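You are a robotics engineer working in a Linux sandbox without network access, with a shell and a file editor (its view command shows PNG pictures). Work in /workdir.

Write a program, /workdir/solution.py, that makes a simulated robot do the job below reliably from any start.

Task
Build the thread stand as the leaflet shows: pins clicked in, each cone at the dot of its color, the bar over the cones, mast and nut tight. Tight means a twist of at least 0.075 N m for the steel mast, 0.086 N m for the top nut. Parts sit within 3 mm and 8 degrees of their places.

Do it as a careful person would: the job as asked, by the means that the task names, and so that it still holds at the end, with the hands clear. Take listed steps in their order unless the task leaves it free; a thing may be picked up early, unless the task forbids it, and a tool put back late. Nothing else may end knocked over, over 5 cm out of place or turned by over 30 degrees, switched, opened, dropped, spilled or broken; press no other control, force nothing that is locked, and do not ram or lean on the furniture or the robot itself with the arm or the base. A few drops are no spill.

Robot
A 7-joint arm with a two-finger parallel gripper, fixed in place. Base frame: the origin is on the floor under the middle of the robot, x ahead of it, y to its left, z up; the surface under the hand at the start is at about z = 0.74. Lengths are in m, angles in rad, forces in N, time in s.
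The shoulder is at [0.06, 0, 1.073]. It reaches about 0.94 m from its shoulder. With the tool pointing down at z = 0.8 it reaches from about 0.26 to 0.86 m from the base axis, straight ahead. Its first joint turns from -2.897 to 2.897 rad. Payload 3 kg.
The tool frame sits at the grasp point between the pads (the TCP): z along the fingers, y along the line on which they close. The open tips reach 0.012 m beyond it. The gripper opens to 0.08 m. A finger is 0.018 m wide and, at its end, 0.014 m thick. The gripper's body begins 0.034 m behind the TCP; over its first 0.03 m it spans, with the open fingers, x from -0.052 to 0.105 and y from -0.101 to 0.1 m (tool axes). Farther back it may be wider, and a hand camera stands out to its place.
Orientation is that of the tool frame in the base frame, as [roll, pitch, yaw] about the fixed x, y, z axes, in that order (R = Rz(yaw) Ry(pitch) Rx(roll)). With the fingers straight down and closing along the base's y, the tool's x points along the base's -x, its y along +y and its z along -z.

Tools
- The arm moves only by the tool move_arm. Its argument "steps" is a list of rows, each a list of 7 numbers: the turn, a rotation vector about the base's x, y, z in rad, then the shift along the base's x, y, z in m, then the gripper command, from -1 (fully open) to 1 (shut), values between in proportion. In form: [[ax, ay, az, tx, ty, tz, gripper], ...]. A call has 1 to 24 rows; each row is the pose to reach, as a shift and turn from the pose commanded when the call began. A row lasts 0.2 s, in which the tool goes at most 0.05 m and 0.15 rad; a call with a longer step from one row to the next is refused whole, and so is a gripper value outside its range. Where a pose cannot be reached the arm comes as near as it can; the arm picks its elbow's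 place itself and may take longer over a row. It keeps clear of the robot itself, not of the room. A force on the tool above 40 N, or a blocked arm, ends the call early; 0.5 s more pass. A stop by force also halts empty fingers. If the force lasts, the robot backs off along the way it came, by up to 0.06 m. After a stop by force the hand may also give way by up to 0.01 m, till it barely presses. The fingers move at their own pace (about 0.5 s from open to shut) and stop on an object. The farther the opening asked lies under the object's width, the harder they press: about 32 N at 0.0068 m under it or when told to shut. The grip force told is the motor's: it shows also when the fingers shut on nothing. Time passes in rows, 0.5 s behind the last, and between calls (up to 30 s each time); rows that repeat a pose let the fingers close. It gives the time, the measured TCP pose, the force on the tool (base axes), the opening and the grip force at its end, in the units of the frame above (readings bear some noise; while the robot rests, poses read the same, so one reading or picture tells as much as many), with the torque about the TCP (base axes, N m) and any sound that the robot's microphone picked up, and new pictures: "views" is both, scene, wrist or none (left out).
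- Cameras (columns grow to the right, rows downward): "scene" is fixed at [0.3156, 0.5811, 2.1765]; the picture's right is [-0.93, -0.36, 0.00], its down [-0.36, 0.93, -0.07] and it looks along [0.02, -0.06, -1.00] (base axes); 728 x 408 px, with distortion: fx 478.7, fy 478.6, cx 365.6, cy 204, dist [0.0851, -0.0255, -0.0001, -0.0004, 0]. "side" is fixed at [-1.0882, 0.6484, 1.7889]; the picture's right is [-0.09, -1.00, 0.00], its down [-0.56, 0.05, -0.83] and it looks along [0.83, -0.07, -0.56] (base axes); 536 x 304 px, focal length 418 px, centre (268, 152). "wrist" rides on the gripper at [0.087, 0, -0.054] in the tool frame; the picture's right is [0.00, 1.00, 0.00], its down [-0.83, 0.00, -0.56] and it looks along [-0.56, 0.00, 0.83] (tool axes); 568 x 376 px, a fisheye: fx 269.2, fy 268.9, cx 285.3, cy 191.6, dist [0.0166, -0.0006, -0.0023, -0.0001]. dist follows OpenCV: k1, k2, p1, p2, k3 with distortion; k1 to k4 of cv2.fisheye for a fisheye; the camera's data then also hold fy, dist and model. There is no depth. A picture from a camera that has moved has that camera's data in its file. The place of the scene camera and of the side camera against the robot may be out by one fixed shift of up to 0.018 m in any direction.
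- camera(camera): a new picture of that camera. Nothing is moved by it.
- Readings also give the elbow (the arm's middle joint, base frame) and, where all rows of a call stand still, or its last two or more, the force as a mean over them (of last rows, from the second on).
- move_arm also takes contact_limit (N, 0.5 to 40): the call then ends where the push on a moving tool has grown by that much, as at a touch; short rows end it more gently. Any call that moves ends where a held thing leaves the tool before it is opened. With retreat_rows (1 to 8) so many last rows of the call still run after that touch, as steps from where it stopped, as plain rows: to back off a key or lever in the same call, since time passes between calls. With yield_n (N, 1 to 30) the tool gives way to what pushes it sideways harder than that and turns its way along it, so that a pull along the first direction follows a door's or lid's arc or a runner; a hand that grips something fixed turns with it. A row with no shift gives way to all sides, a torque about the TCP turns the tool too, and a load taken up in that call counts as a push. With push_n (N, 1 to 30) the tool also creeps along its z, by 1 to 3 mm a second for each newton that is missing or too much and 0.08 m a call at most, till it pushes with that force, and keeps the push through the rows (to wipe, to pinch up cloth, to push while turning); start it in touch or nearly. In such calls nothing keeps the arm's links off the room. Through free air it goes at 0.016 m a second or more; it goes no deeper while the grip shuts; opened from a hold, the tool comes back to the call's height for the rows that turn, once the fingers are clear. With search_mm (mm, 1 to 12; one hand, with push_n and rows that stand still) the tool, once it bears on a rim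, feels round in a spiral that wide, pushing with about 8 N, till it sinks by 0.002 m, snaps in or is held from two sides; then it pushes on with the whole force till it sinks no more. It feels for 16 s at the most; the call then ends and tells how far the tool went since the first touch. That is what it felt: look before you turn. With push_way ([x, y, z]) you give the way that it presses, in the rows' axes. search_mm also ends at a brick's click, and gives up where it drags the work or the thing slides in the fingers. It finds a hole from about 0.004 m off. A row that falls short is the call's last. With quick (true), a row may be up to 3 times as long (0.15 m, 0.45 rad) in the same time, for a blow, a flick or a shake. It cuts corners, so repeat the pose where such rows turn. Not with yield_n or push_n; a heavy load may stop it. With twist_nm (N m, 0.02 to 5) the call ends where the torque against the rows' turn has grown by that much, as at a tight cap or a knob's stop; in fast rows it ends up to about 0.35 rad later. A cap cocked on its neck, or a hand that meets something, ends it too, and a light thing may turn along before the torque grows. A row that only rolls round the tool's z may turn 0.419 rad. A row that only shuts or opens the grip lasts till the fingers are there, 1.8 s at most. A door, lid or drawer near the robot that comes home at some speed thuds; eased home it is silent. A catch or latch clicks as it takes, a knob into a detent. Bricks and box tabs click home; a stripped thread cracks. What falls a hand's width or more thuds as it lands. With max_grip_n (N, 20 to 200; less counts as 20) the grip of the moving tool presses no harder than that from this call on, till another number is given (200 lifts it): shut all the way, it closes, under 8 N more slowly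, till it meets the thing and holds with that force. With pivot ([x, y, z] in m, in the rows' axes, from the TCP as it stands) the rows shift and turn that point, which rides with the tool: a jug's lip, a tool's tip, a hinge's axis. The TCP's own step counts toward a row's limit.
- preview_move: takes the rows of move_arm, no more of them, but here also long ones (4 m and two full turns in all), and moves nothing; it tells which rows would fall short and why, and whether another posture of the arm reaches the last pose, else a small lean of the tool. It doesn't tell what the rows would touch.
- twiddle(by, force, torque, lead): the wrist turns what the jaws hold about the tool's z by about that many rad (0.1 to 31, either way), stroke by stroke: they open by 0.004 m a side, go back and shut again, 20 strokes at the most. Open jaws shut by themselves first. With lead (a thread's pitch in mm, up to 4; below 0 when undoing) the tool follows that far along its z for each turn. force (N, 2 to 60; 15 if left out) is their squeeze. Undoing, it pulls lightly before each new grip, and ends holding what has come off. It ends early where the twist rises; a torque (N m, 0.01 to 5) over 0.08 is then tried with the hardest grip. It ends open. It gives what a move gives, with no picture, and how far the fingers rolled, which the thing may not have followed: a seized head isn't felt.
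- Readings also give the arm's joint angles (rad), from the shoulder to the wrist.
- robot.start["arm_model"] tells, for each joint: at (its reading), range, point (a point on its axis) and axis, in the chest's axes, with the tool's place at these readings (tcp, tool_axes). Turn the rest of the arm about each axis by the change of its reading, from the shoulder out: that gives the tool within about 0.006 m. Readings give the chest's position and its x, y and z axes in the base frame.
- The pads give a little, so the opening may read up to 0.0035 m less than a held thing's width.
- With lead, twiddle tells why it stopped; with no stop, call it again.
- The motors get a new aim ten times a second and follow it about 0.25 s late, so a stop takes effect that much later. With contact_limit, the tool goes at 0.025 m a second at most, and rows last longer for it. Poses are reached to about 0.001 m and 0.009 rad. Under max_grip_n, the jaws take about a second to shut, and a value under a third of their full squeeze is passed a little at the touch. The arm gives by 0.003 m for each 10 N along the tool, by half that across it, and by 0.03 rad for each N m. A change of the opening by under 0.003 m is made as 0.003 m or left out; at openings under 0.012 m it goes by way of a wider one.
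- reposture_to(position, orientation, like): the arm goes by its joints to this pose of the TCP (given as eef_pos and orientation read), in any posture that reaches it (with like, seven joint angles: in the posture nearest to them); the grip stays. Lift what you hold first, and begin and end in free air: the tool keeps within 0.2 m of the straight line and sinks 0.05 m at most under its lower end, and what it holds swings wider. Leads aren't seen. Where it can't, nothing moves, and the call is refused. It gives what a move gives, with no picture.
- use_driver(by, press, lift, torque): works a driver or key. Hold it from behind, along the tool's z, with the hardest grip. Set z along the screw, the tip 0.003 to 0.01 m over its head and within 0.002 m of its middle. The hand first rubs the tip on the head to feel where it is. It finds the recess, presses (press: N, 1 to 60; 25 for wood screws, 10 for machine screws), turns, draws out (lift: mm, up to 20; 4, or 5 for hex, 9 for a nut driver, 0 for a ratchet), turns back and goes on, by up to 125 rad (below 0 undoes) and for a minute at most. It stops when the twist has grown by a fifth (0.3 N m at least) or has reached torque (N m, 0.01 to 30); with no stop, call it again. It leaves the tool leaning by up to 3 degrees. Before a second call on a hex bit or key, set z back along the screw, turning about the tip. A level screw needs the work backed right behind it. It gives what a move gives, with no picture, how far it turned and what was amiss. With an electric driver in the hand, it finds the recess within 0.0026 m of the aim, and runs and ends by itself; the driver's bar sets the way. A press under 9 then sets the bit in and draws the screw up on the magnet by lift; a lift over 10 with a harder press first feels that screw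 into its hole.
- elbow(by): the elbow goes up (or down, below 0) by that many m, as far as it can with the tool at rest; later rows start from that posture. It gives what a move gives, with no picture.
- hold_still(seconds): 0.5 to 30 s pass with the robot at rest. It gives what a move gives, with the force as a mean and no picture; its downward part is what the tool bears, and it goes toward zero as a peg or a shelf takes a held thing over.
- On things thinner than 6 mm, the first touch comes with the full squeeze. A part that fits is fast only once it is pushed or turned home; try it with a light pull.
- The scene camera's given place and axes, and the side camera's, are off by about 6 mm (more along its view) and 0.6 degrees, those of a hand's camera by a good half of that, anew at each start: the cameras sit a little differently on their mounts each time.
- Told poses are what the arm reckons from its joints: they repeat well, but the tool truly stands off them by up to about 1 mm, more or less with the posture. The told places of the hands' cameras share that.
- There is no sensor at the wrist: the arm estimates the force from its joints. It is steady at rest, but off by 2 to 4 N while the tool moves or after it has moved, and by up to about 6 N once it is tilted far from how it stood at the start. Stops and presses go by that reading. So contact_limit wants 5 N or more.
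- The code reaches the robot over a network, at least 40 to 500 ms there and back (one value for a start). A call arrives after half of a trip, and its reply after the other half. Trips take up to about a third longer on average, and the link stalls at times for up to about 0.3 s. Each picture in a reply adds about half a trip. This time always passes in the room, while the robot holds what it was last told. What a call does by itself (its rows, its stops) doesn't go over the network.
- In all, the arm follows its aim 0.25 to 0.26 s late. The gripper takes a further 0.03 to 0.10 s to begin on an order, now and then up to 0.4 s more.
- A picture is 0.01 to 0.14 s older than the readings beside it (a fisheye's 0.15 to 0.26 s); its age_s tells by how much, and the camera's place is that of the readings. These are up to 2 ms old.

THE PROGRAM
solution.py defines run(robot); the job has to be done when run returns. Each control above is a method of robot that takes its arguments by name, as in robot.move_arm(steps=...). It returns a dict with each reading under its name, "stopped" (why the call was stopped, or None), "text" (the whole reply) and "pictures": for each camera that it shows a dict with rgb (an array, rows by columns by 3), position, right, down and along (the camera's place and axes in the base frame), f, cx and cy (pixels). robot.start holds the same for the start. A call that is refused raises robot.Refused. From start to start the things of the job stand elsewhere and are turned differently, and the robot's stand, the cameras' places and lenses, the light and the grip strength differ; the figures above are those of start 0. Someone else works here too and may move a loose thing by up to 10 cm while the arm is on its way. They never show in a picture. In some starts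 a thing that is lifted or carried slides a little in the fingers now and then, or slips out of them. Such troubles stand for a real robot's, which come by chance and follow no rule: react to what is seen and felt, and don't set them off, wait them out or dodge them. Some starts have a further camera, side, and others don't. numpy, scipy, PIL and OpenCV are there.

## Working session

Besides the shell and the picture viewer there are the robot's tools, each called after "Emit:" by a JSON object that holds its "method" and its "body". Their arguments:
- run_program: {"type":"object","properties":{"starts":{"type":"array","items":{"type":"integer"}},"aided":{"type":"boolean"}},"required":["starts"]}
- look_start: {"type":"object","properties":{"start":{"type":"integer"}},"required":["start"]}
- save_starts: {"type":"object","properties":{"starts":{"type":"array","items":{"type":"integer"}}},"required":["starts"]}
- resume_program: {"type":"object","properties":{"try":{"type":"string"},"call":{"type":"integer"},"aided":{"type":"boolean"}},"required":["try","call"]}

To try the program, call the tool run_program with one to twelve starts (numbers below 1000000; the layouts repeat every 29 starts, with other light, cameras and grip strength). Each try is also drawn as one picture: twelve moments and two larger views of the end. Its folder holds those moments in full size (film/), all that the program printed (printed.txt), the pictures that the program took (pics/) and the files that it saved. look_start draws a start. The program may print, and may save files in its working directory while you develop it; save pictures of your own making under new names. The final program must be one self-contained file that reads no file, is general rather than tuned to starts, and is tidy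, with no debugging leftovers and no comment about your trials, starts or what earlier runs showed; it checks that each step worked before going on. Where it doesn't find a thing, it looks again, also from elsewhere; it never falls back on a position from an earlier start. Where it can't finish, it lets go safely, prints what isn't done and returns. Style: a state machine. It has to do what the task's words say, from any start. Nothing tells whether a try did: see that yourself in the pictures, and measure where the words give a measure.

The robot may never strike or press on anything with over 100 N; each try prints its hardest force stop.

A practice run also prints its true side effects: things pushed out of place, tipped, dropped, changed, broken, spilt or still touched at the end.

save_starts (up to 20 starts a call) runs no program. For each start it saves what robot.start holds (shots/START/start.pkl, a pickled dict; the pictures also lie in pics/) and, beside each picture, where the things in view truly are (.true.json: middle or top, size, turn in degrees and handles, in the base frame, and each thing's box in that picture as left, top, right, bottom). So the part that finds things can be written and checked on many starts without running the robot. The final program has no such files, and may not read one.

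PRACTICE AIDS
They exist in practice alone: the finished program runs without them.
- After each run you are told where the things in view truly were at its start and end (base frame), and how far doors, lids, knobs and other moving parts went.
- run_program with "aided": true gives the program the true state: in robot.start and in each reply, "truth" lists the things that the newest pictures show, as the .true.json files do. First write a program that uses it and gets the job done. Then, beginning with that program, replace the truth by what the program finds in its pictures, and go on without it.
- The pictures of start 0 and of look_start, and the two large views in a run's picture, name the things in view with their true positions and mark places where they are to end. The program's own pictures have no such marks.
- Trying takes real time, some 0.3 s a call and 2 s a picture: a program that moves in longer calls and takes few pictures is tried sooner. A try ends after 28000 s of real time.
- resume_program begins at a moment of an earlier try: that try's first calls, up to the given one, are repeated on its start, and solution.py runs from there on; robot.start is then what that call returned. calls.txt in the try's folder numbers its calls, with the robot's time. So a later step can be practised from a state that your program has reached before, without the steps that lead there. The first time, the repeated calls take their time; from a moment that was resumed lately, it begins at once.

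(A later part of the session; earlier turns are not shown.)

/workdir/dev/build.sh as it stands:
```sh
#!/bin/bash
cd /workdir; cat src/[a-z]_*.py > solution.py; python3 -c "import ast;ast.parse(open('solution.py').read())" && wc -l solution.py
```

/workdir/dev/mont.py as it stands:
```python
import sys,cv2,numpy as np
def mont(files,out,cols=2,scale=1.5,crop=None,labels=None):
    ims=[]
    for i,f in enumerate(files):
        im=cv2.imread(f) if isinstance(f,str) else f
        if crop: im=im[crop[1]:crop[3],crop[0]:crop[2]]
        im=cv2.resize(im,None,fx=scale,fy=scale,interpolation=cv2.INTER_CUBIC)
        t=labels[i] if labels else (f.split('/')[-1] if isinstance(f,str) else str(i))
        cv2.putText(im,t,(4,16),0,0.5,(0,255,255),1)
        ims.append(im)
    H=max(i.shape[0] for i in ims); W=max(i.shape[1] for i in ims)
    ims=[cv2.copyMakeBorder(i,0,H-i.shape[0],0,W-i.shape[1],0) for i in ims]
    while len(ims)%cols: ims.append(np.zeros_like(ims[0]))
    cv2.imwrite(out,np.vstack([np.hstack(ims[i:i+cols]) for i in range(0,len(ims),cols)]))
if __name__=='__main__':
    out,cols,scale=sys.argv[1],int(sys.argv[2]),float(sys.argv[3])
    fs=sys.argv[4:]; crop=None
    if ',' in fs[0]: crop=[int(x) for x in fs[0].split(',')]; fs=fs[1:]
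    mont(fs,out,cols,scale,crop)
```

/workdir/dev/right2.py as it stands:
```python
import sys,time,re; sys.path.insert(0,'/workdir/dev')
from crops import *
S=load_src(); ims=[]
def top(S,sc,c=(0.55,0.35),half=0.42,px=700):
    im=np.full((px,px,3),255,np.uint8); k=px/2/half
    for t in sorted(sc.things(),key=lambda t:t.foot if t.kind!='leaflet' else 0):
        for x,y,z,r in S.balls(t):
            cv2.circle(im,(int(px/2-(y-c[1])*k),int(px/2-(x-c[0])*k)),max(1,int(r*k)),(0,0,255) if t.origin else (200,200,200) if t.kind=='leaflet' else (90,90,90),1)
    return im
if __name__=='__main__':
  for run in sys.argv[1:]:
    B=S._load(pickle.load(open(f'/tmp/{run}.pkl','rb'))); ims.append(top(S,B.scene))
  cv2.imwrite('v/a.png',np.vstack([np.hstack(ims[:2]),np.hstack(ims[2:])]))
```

View /workdir/v/a.png

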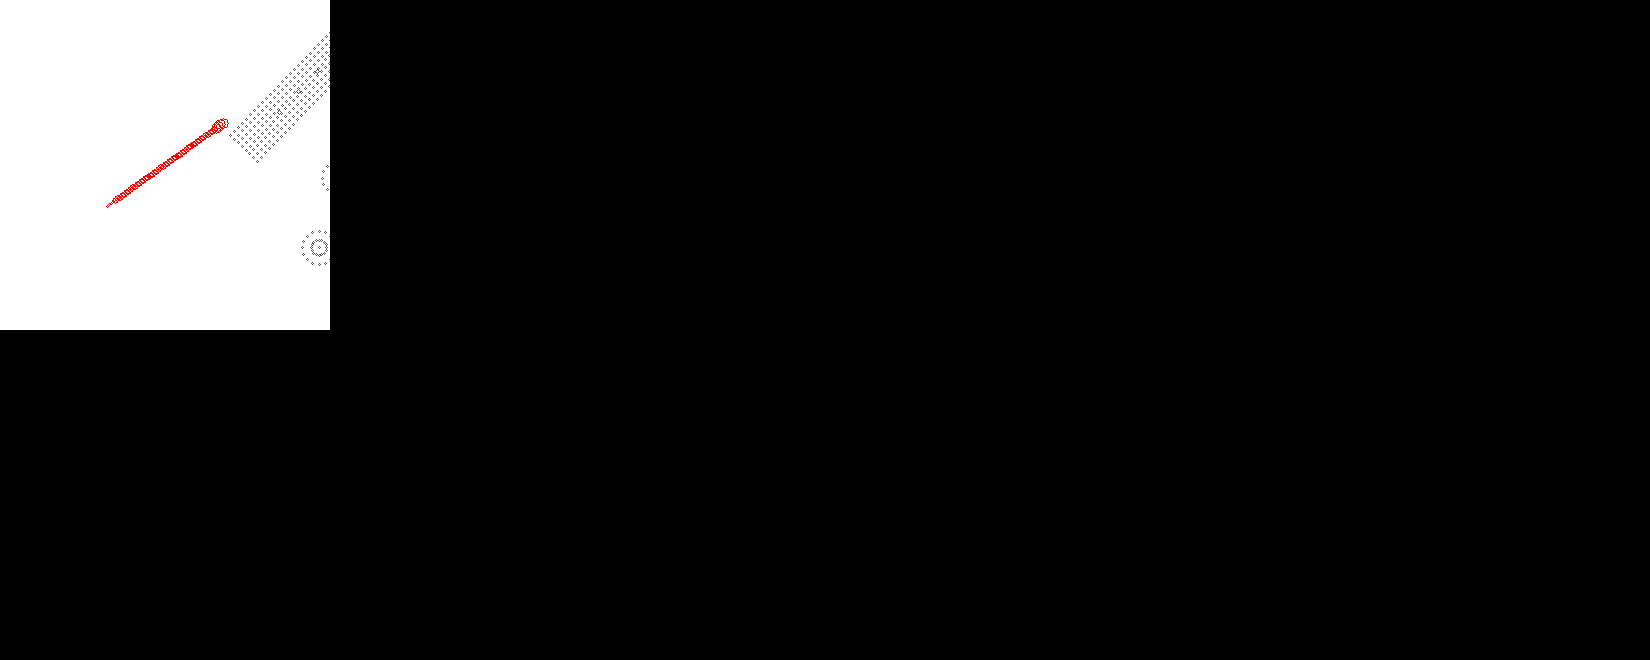

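```bash
cd /workdir && dev/build.sh && python3 -m pyflakes solution.py 2>/dev/null | head
mkdir -p dev/pk; cp /tmp/035_*.pkl dev/pk/
```

```text
2476 solution.py
```

Emit:
{"method": "run_program", "body": {"starts": [5,13]}}

```text
start 5: the program ran to its end; ended at 2847 s after 824 calls; force stops 0; side effects: none; picture: runs/036_start5/film.png
truly, at the start (base frame, m): thread stand base middle [0.347, 0.488, 0.754], turned -45.0 degrees; felt pad middle [-0.058, 0.769, 0.744], turned 58.0 degrees; cone holder middle [0.386, 0.581, 0.756], turned 28.0 degrees; yellow thread cone middle [0.659, 0.161, 0.796], turned 62.0 degrees; felt pad middle [0.014, 0.561, 0.744], turned 149.0 degrees; cone holder middle [0.468, 0.512, 0.756], turned -118.0 degrees; green thread cone middle [0.552, 0.306, 0.796], turned 2.0 degrees; felt pad middle [0.282, 0.789, 0.744], turned 96.0 degrees; cone holder middle [0.381, 0.327, 0.756], turned 90.0 degrees; red thread cone middle [0.444, 0.232, 0.796], turned -180.0 degrees; felt pad middle [0.067, 0.673, 0.744], turned -12.0 degrees; cone holder middle [0.413, 0.641, 0.756], turned 119.0 degrees; blue thread cone middle [0.601, 0.428, 0.796], turned 11.0 degrees; thread guide bar middle [0.198, 0.438, 0.745], turned -35.0 degrees; spool pin middle [0.249, 0.689, 0.788], turned -40.0 degrees; spool pin middle [0.216, 0.716, 0.788], turned -40.0 degrees
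truly, at the end (base frame, m): thread stand base middle [0.346, 0.488, 0.754], turned -45.0 degrees; felt pad middle [0.307, 0.527, 0.758], turned 22.0 degrees; cone holder middle [0.308, 0.526, 0.778], turned -176.0 degrees; yellow thread cone middle [0.259, 0.576, 0.818], turned 117.0 degrees; felt pad middle [0.435, 0.4, 0.758], turned 124.0 degrees; cone holder middle [0.435, 0.399, 0.778], turned 167.0 degrees; green thread cone middle [0.307, 0.527, 0.818], turned -23.0 degrees; felt pad middle [0.258, 0.576, 0.758], turned 129.0 degrees; cone holder middle [0.386, 0.449, 0.778], turned 16.0 degrees; red thread cone middle [0.386, 0.449, 0.818], turned 115.0 degrees; felt pad middle [0.386, 0.449, 0.758], turned -87.0 degrees; cone holder middle [0.258, 0.576, 0.778], turned 54.0 degrees; blue thread cone middle [0.915, 0.166, 0.762], turned -12.0 degrees; thread guide bar middle [0.198, 0.438, 0.745], turned -35.0 degrees; spool pin middle [0.308, 0.526, 0.787], turned 76.0 degrees; spool pin middle [0.435, 0.399, 0.787], turned 70.0 degrees
carry: the pin slipped out of the fingers
inspect: the pad is no longer where it was
carry: the cone slipped out of the fingers
choose: no cone is to be seen
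choose: no cone is to be seen
choose: no cone is to be seen
choose: no cone is to be seen
choose: no cone is to be seen
choose: no cone is to be seen
choose: no cone is to be seen
choose: no cone is to be seen
Not done: 1 x cone, 1 x bar, 1 x nut

start 13: the program ran to its end; ended at 1605 s after 510 calls; force stops 0; side effects: none; picture: runs/036_start13/film.png
truly, at the start (base frame, m): thread stand base middle [0.576, 0.402, 0.754], turned -44.0 degrees; felt pad middle [0.319, 0.477, 0.744], turned 67.0 degrees; cone holder middle [0.667, 0.463, 0.756], turned -33.0 degrees; yellow thread cone middle [0.78, 0.138, 0.796], turned -43.0 degrees; felt pad middle [0.231, 0.555, 0.744], turned 19.0 degrees; cone holder middle [0.783, 0.346, 0.756], turned 143.0 degrees; green thread cone middle [0.701, 0.186, 0.796], turned -57.0 degrees; felt pad middle [0.183, 0.632, 0.744], turned -148.0 degrees; cone holder middle [0.624, 0.102, 0.756], turned -38.0 degrees; red thread cone middle [0.578, 0.144, 0.796], turned -43.0 degrees; felt pad middle [0.51, 0.75, 0.744], turned 75.0 degrees; cone holder middle [0.337, 0.357, 0.756], turned -131.0 degrees; blue thread cone middle [0.754, 0.257, 0.796], turned -36.0 degrees; thread guide bar middle [0.484, 0.315, 0.745], turned -53.0 degrees; spool pin middle [0.392, 0.628, 0.788], turned -46.0 degrees; spool pin middle [0.363, 0.659, 0.788], turned -46.0 degrees
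truly, at the end (base frame, m): thread stand base middle [0.576, 0.402, 0.754], turned -44.0 degrees; felt pad middle [0.537, 0.439, 0.758], turned 154.0 degrees; cone holder middle [0.548, 0.583, 0.756], turned -24.0 degrees; yellow thread cone middle [0.78, 0.138, 0.796], turned -43.0 degrees; felt pad middle [0.615, 0.363, 0.758], turned -34.0 degrees; cone holder middle [0.789, 0.018, 0.756], turned 146.0 degrees; green thread cone middle [0.701, 0.186, 0.796], turned -57.0 degrees; felt pad middle [0.486, 0.49, 0.758], turned -132.0 degrees; cone holder middle [0.624, 0.102, 0.756], turned -38.0 degrees; red thread cone middle [0.578, 0.144, 0.796], turned -43.0 degrees; felt pad middle [0.509, 0.456, 0.766], turned 69.0 degrees; cone holder middle [0.337, 0.357, 0.756], turned -131.0 degrees; blue thread cone middle [0.754, 0.257, 0.796], turned -36.0 degrees; thread guide bar middle [0.484, 0.315, 0.745], turned -53.0 degrees; spool pin middle [0.615, 0.363, 0.787], turned -91.0 degrees; spool pin middle [0.667, 0.315, 0.787], turned -128.0 degrees
set_down: the holder slipped out of the fingers
pick: no free place to look from
inspect: no free place to look from
set_down: the pad slipped out of the fingers
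carry: stopped on the way (stopped in row 5: the held thing left the tool; the commanded pose is now the measu
carry: stopped on the way (stopped in row 5: the held thing left the tool; the commanded pose is now the measu
set_down: stopped on the way (stopped in row 5: the held thing left the tool; the commanded pose is now the me
carry: stopped on the way (stopped in row 5: the held thing left the tool; the commanded pose is now the measu
set_down: stopped on the way (stopped in row 6: the held thing left the tool; the commanded pose is now the me
carry: stopped on the way (stopped in row 4: the held thing left the tool; the commanded pose is now the measu
set_down: stopped on the way (stopped in row 5: the held thing left the tool; the commanded pose is now the me
carry: stopped on the way (stopped in row 4: the held thing left the tool; the commanded pose is now the measu
set_down: stopped on the way (stopped in row 5: the held thing left the tool; the commanded pose is now the me
Not done: 1 x pad, 4 x holder, 4 x cone, 1 x bar, 1 x nut
```

```bash
cd /workdir && grep -n -A22 "the pin slipped" runs/036_start5/debug.txt | cut -c1-220; echo ......; grep -n -B12 -A22 "the cone slipped" runs/036_start5/debug.txt | cut -c1-220
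```

```text
40:>>> c96/p36 carry: the pin slipped out of the fingers
41-   ** unwind [0.76 0.09 0.26 2.16 0.54 1.12 1.  ]
42-   ** unwound [ 1.09  0.12  0.09  1.71 -0.01  1.31  0.01]
43-survey c120/p55 base(0.347,0.487,-45) rack(0.188,0.739,321) leaf(0.535,0.613,310) bar(0.199,0.437,146) pin(0.152,0.769,z0.746) pin(0.184,0.742,z0.746) cone(0.444,0.232) cone(0.601,0.427) cone(0.644,0.289) cone(0.552,0
44-  seek pin [((0.61), [0.198, 0.509, 0.747]), ((0.61), [0.198, 0.509, 0.748]), ((0.49), [0.198, 0.502, 0.766])]
45-  refit 0.5513 ([0.1978, 0.5107, 0.7445], ([152.51,  91.38]))
46-  close c129/p59
47-== pin 0.125 from [0.24 0.49] r 0.52 tilt -40/50 lean 90 merit 0.32 rel 82 -> 173 
48-  there True c131/p60
49-  at [-0.06 -0.08 -0.08] swivel -12
50-  grip 0.0077 35.0 c137/p61
51-  arrive c141/p62 0.0077
52-  over [-0.   -0.21  2.39] swivel 11
53-  lowered [-0.1   0.59 -6.81] 
54-  press 25 snap -3.0739
55-  base 6 [-0.02  0.07  0.  ]
56-  rod stands 0.4436
57-  done c154/p63 558.9 
58-  ahead pad [0.28 0.79] 0.4895
59-== pin 0.055 from [0.18 0.74] r 0.75 tilt -16/-16 lean 0 merit 0.70 rel -110 -> -49 
60-  rod 0.72
61-  seen [-1.32 -1.86]
62-  there True c160/p66
......
227-  arrive c487/p161 0.0388
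228-  over [0.02 0.22 2.91] swivel -5
229-  lowered [  0.58   0.92 -67.39] 
230-  base 4 [0.19 0.1  0.08]
231-  sits [ 0.47 -0.18]
232-  done c498/p162 1470.2 
233-== cone 0.125 from [0.6  0.43] r 0.69 tilt 4/4 lean 0 merit 0.91 rel 22 -> 48 
234-  seen [-0.72 -0.  ]
235-  there True c502/p165
236-  at [-0.34  0.11  0.6 ] swivel 0
237-  grip 0.0385 35.1 c508/p166
238-   !! 510 move_arm None stopped in row 7: the held thing left the tool; the commanded pose is now the measured one
239:>>> c511/p167 carry: the cone slipped out of the fingers
240-   ** unwind [ 0.66  0.5   0.    1.68  0.03  0.91 -0.41]
241-   ** unwound [ 0.68  0.12 -0.01  1.71  0.    1.31  0.  ]
242-survey c536/p186 base(0.347,0.487,-45) rack(0.180,0.746,140) leaf(0.537,0.612,310) bar(0.197,0.436,146) cone(0.644,0.289) cone(0.502,0.148) nut(0.357,0.274)
243-  seek cone [((0.63), [0.915, 0.165, 0.762]), ((0.44), [0.912, 0.163, 0.764]), ((0.44), [0.905, 0.173, 0.777])]
244-  refit 0.5068 ([0.9141, 0.1656, 0.7616], ([77.48, 94.25]))
245-  close c543/p190
246->>> c543/p190 choose: no cone is to be seen
247-   ** unwind [ 0.29  1.15 -0.14  0.8   0.14  1.2  -2.56]
248-   ** unwound [ 0.33  0.12 -0.12  1.72  0.02  1.3  -0.01]
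249-  sits [1.95 4.66]
250-survey c567/p209 base(0.347,0.487,-45) rack(0.180,0.746,140) leaf(0.536,0.613,310) bar(0.196,0.437,146) cone(0.644,0.289) cone(0.502,0.148) nut(0.356,0.273)
251-  seek cone [((0.64), [0.914, 0.165, 0.763]), ((0.46), [0.913, 0.162, 0.762]), ((0.43), [0.9, 0.172, 0.776])]
252-  refit 0.5201 ([0.9149, 0.1651, 0.7611], ([78.32, 93.71]))
253-  close c573/p213
254->>> c573/p213 choose: no cone is to be seen
255-   ** unwind [ 0.27  1.13 -0.1   0.82  0.09  1.18 -2.54]
256-   ** unwound [ 0.31  0.12 -0.1   1.72  0.01  1.31 -0.01]
257-  sits [2.19 5.27]
258-survey c607/p240 base(0.347,0.487,-45) rack(0.180,0.746,140) leaf(0.536,0.612,310) bar(0.196,0.440,146) cone(0.644,0.289) cone(0.502,0.148) nut(0.357,0.274)
259-  seek cone [((0.64), [0.914, 0.165, 0.764]), ((0.48), [0.909, 0.165, 0.767]), ((0.46), [0.903, 0.173, 0.779])]
260-  refit 0.5258 ([0.915, 0.1655, 0.7609], ([78.01, 93.75]))
261-  close c613/p244
```

```bash
cd /workdir && grep -n -B8 -A42 "the holder slipped" runs/036_start13/debug.txt | cut -c1-200; echo ......; grep -n -B12 -A36 "the pad slipped" runs/036_start13/debug.txt | cut -c1-200
```

```text
11-  lowered [0.6  0.67 3.1 ] 
12-  ahead holder [0.78 0.35] 0.0
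13-== holder None from [0.78 0.35] r 0.80 tilt 8/8 lean 0 merit 0.54 rel 9 -> 99 [0.78 0.02]
14-  seen [-0.72  0.44]
15-  there True c48/p26
16-  at [0.1  0.36 0.  ] swivel 9
17-  grip 0.0266 38.8 c54/p27
18-   !! 57 move_arm thud stopped in row 3: the held thing left the tool; the commanded pose is now the measured one
19:>>> c58/p27 set_down: the holder slipped out of the fingers
20-   ** unwind [-0.01  0.76  0.    1.42  0.17  0.99 -1.84]
21-   ** unwound [ 0.12  0.12 -0.11  1.72  0.01  1.31 -0.01]
22-survey c83/p46 base(0.576,0.402,-44) rack(0.331,0.693,134) leaf(0.712,0.503,308) bar(0.484,0.315,126) pin(0.392,0.628,z0.746) pin(0.363,0.658,z0.746) pin(0.334,0.689,z0.746) pin(0.306,0.719,z0.746)
23-  seek holder [((0.45), [0.857, 0.022, 0.755]), ((0.37), [0.851, 0.034, 0.761]), ((0.3), [0.864, 0.02, 0.754])]
24-  refit 0.2849 ([0.8523, 0.0221, 0.7552], ([-174.73,   85.77]))
25-  close c92/p50
26-  refit 0.1283 ([0.5466, 0.576, 0.7769], ([140.04,  97.51]))
27-  close c97/p54
28-== holder None from [0.87 0.02] r 0.81 tilt 8/-49 lean 86 merit 0.20 rel 4 -> -94 [0.78 0.05]
29-  there True c99/p55
30-  at [-0.88  0.47  0.42] swivel 12
31-  grip 0.0264 39.0 c105/p56
32-   ** steer 4 c114/p56 [-0.7, -1.2, 1.1] stopped in row 2: the force on the tool changed by as much as was asked; the commanded pos
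33-   ** steer 4 c115/p56 [-0.5, -1.0, 0.2] stopped in row 2: the force on the tool changed by as much as was asked; the commanded pos
34-  over [-0.06 -0.28  5.98] swivel 11
35-  lowered [ 0.06 -0.28  5.98] 
36-   ** unwind [ 0.02  1.06 -0.2   1.24  1.1   1.26  0.89]
37-   ** unwound [ 0.12  0.12 -0.06  1.71  0.01  1.31 -0.  ]
38-survey c142/p75 base(0.576,0.402,-44) rack(0.331,0.693,134) leaf(0.712,0.503,308) bar(0.484,0.315,126) pin(0.392,0.628,z0.746) pin(0.363,0.658,z0.746) pin(0.334,0.689,z0.746) pin(0.305,0.719,z0.746
39-  ahead pad [0.51 0.75] 0.4218
40-  ahead holder [0.62 0.1 ] 0.2603
41-== mast 0.0 from [0.27 0.76] r 0.78 tilt 4/4 lean 0 merit 0.81 rel 15 -> 18 
42-  rod 0.72
43-  seen [-0.26 -0.15]
44-  there True c147/p78
45-  at [ 0.22  0.39 -0.2 ] swivel -13
46-  grip 0.012 39.2 c153/p79
47-  base 8 [-0.63 -0.34  0.03]
48-  arrive c156/p80 0.012
49-  over [ 0.24 -0.1   2.5 ] swivel -1
50-  lowered [ 0.14 -0.5  -8.8 ] 
51-  quarter 4.9 None
52-  twiddle 0.9522 16.755 None None
53-  twiddle 0.9517 6.615 None the twist at the wrist rose to the torque asked for
54-  base 8 [ 0.1   0.01 -0.04]
55-  rod stands 0.6479
56-  done c175/p81 693.2 
57-== pin -0.055 from [0.3  0.72] r 0.76 tilt -16/-16 lean 0 merit 0.72 rel 89 -> 43 
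58-  rod 0.67
59-  seen [0.71 3.4 ]
60-  there True c179/p84
61-  at [-0.02  0.43 -0.4 ] swivel -20
......
169-  done c400/p164 1337.8 
170-== pad None from [0.51 0.75] r 0.87 tilt -35/-35 lean 0 merit 0.36 rel 166 -> 129 [0.36 0.54]
171-  seen [-0.15 -0.58]
172-  redness 0.7206 8
173-  there True c405/p167
174-  at [ 0.63  0.07 -0.59] unreach
175-  grip 0.0483 3.1 c411/p168
176-   !! 413 move_arm None stopped in row 19: the held thing left the tool; the commanded pose is now the measured one
177-   !! 416 move_arm left tool in touch move
178-   ** steer 1 c416/p168 [-0.5, 1.0, 2.6] stopped in row 2: the held thing left the tool; the commanded pose is now the measured one
179-   ** steer 4 c420/p168 [-1.9, 0.3, 3.7] stopped in row 2: the force on the tool changed by as much as was asked; the commanded pos
180-   ** steer 4 c421/p168 [-0.3, -0.3, 2.6] stopped in row 2: the force on the tool changed by as much as was asked; the commanded pos
181:>>> c422/p168 set_down: the pad slipped out of the fingers
182-   ** unwind [ 1.51  0.75 -0.45  2.   -1.07  0.24 -1.07]
183-   ** unwound [ 1.11  0.12 -0.06  1.71  0.01  1.31 -0.01]
184-survey c446/p187 base(0.576,0.402,-44) rack(0.331,0.693,134) leaf(0.711,0.503,308) bar(0.483,0.315,126) cone(0.701,0.186) cone(0.578,0.144) cone(0.714,0.078) cone(0.754,0.257) cone(0.779,0.138) co
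185-  ahead holder [0.62 0.1 ] 0.0
186-== pad 0.125 from [0.36 0.54] r 0.62 tilt 8/8 lean 0 merit 0.76 rel 39 -> -32 
187-  seen [-0.24 -1.25]
188-  redness 0.4684 12
189-  there True c451/p190
190-  at [ 0.12 -0.54  0.16] unreach
191-  grip 0.0483 2.4 c457/p191
192-   !! 459 move_arm None stopped in row 8: the held thing left the tool; the commanded pose is now the measured one
193-   !! 460 move_arm None stopped in row 5: the held thing left the tool; the commanded pose is now the measured one
194-   !! 461 move_arm None stopped in row 5: the held thing left the tool; the commanded pose is now the measured one
195->>> c461/p191 carry: stopped on the way (stopped in row 5: the held thing left the tool; the commanded pose is now the measured one)
196-   !! 462 move_arm left tool in touch move
197-   !! 463 move_arm None stopped in row 5: the held thing left the tool; the commanded pose is now the measured one
198-   !! 464 move_arm None stopped in row 4: the held thing left the tool; the commanded pose is now the measured one
199-   !! 465 move_arm None stopped in row 3: the held thing left the tool; the commanded pose is now the measured one
200-   !! 466 move_arm None stopped in row 5: the held thing left the tool; the commanded pose is now the measured one
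201->>> c466/p191 carry: stopped on the way (stopped in row 5: the held thing left the tool; the commanded pose is now the measured one)
202-   !! 467 move_arm left tool in touch move
203-   !! 469 move_arm None stopped in row 1: the held thing left the tool; the commanded pose is now the measured one
204-   !! 470 move_arm None stopped in row 5: the held thing left the tool; the commanded pose is now the measured one
205-   !! 471 move_arm None stopped in row 5: the held thing left the tool; the commanded pose is now the measured one
206->>> c471/p191 set_down: stopped on the way (stopped in row 5: the held thing left the tool; the commanded pose is now the measured one)
207-   !! 473 move_arm None stopped in row 1: the held thing left the tool; the commanded pose is now the measured one
208-   !! 474 move_arm None stopped in row 5: the held thing left the tool; the commanded pose is now the measured one
209-   !! 475 move_arm None stopped in row 4: the held thing left the tool; the commanded pose is now the measured one
210-   !! 476 move_arm None stopped in row 5: the held thing left the tool; the commanded pose is now the measured one
211->>> c476/p192 carry: stopped on the way (stopped in row 5: the held thing left the tool; the commanded pose is now the measured one)
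212-   !! 477 move_arm left tool in touch move
213-   !! 479 move_arm None stopped in row 1: the held thing left the tool; the commanded pose is now the measured one
214-   !! 480 move_arm None stopped in row 6: the held thing left the tool; the commanded pose is now the measured one
215-   !! 481 move_arm None stopped in row 6: the held thing left the tool; the commanded pose is now the measured one
216->>> c481/p192 set_down: stopped on the way (stopped in row 6: the held thing left the tool; the commanded pose is now the measured one)
217-   !! 483 move_arm None stopped in row 1: the held thing left the tool; the commanded pose is now the measured one
```

```bash
cd /workdir && grep -n -B5 -A5 "no free place" runs/036_start13/debug.txt | cut -c1-160; sed -n '455,466p' runs/036_start13/calls.txt | cut -c1-260; cat dev/pv.py
```

```text
140-  base 4 [0.56 0.17 0.02]
141-  sits [-0.55 -0.35]
142-  done c324/p117 1051.6 
143-== pad -0.125 from [0.51 0.75] r 0.87 tilt -35/-35 lean 0 merit 0.32 rel 171 -> 47 
144-  seen [-0.33 -0.38]
145:>>> c328/p119 pick: no free place to look from
146-   ** unwind [ 1.    0.76  0.04  1.43 -0.33  0.36 -2.72]
147-   ** unwound [ 1.08  0.12 -0.05  1.71  0.01  1.31 -0.01]
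148-survey c351/p138 base(0.576,0.402,-44) rack(0.331,0.693,134) leaf(0.710,0.503,308) bar(0.482,0.315,126) cone(0.701,0.186) cone(0.578,0.144) cone(0.714,0.078
149-  ahead holder [0.62 0.1 ] 0.1713
150-== pad -0.125 from [0.51 0.75] r 0.87 tilt -35/-35 lean 0 merit 0.27 rel 171 -> 47 
151:>>> c353/p139 inspect: no free place to look from
152-   ** unwind [ 0.97  0.27  0.09  1.93 -0.37  0.36 -2.65]
153-   ** unwound [ 1.05  0.12  0.01  1.72 -0.    1.3   0.  ]
154-survey c376/p158 base(0.576,0.402,-44) rack(0.331,0.693,134) leaf(0.712,0.500,308) bar(0.484,0.316,126) cone(0.701,0.186) cone(0.578,0.144) cone(0.779,0.138
155-  ahead holder [0.62 0.1 ] 0.2417
156-== pad -0.125 from [0.18 0.63] r 0.64 tilt 0/0 lean 0 merit 0.94 rel 1 -> 47 
455 1526.8 s move_arm
456 1528.3 s move_arm
457 1531.9 s move_arm
458 1534.2 s move_arm
459 1536.8 s move_arm
460 1538.2 s move_arm
461 1540.0 s move_arm
462 1541.1 s move_arm
463 1542.7 s move_arm
464 1544.2 s move_arm
465 1545.4 s move_arm
466 1546.9 s move_arm
# usage: pv.py run cols scale [crop] idx...   (idx = n-th wrist picture)
import sys,glob; sys.path.insert(0,'/workdir/dev')
from mont import mont
r=glob.glob(f'/workdir/runs/{sys.argv[1]}*')[0]; F=sorted(glob.glob(r+'/pics/*_wrist.png'),key=lambda f:int(f.split('/')[-1].split('_')[0]))
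a=sys.argv[4:]; crop=None
if ',' in a[0]: crop=[int(x) for x in a[0].split(',')]; a=a[1:]
mont([F[int(i)] for i in a],'/workdir/v/a.png',int(sys.argv[2]),float(sys.argv[3]),crop,labels=a)
```

```bash
cd /workdir && python3 dev/pv.py 036_start13 4 0.8 47 48 49 50 55 56 167 168 190 191 192 139; sed -n 156,170p runs/036_start13/debug.txt | cut -c1-120
```

```text
== pad -0.125 from [0.18 0.63] r 0.64 tilt 0/0 lean 0 merit 0.94 rel 1 -> 47 
  seen [-1.02 -0.62]
  redness 0.528 12
  there True c381/p161
  at [0.26 0.15 0.3 ] swivel -0
  grip 0.0485 2.5 c387/p162
  base 2 [[-0.3, -0.7], [-0.4, -0.8]]
  arrive c390/p163 0.0485
  felt 6820 0
  over [ 0.21 -0.01  3.5 ] swivel 1
  lowered [ -0.29  -0.24 -43.1 ] 
  base 4 [0.25 0.8  0.04]
  sits [-0.48  1.18]
  done c400/p164 1337.8 
== pad None from [0.51 0.75] r 0.87 tilt -35/-35 lean 0 merit 0.36 rel 166 -> 129 [0.36 0.54]
```

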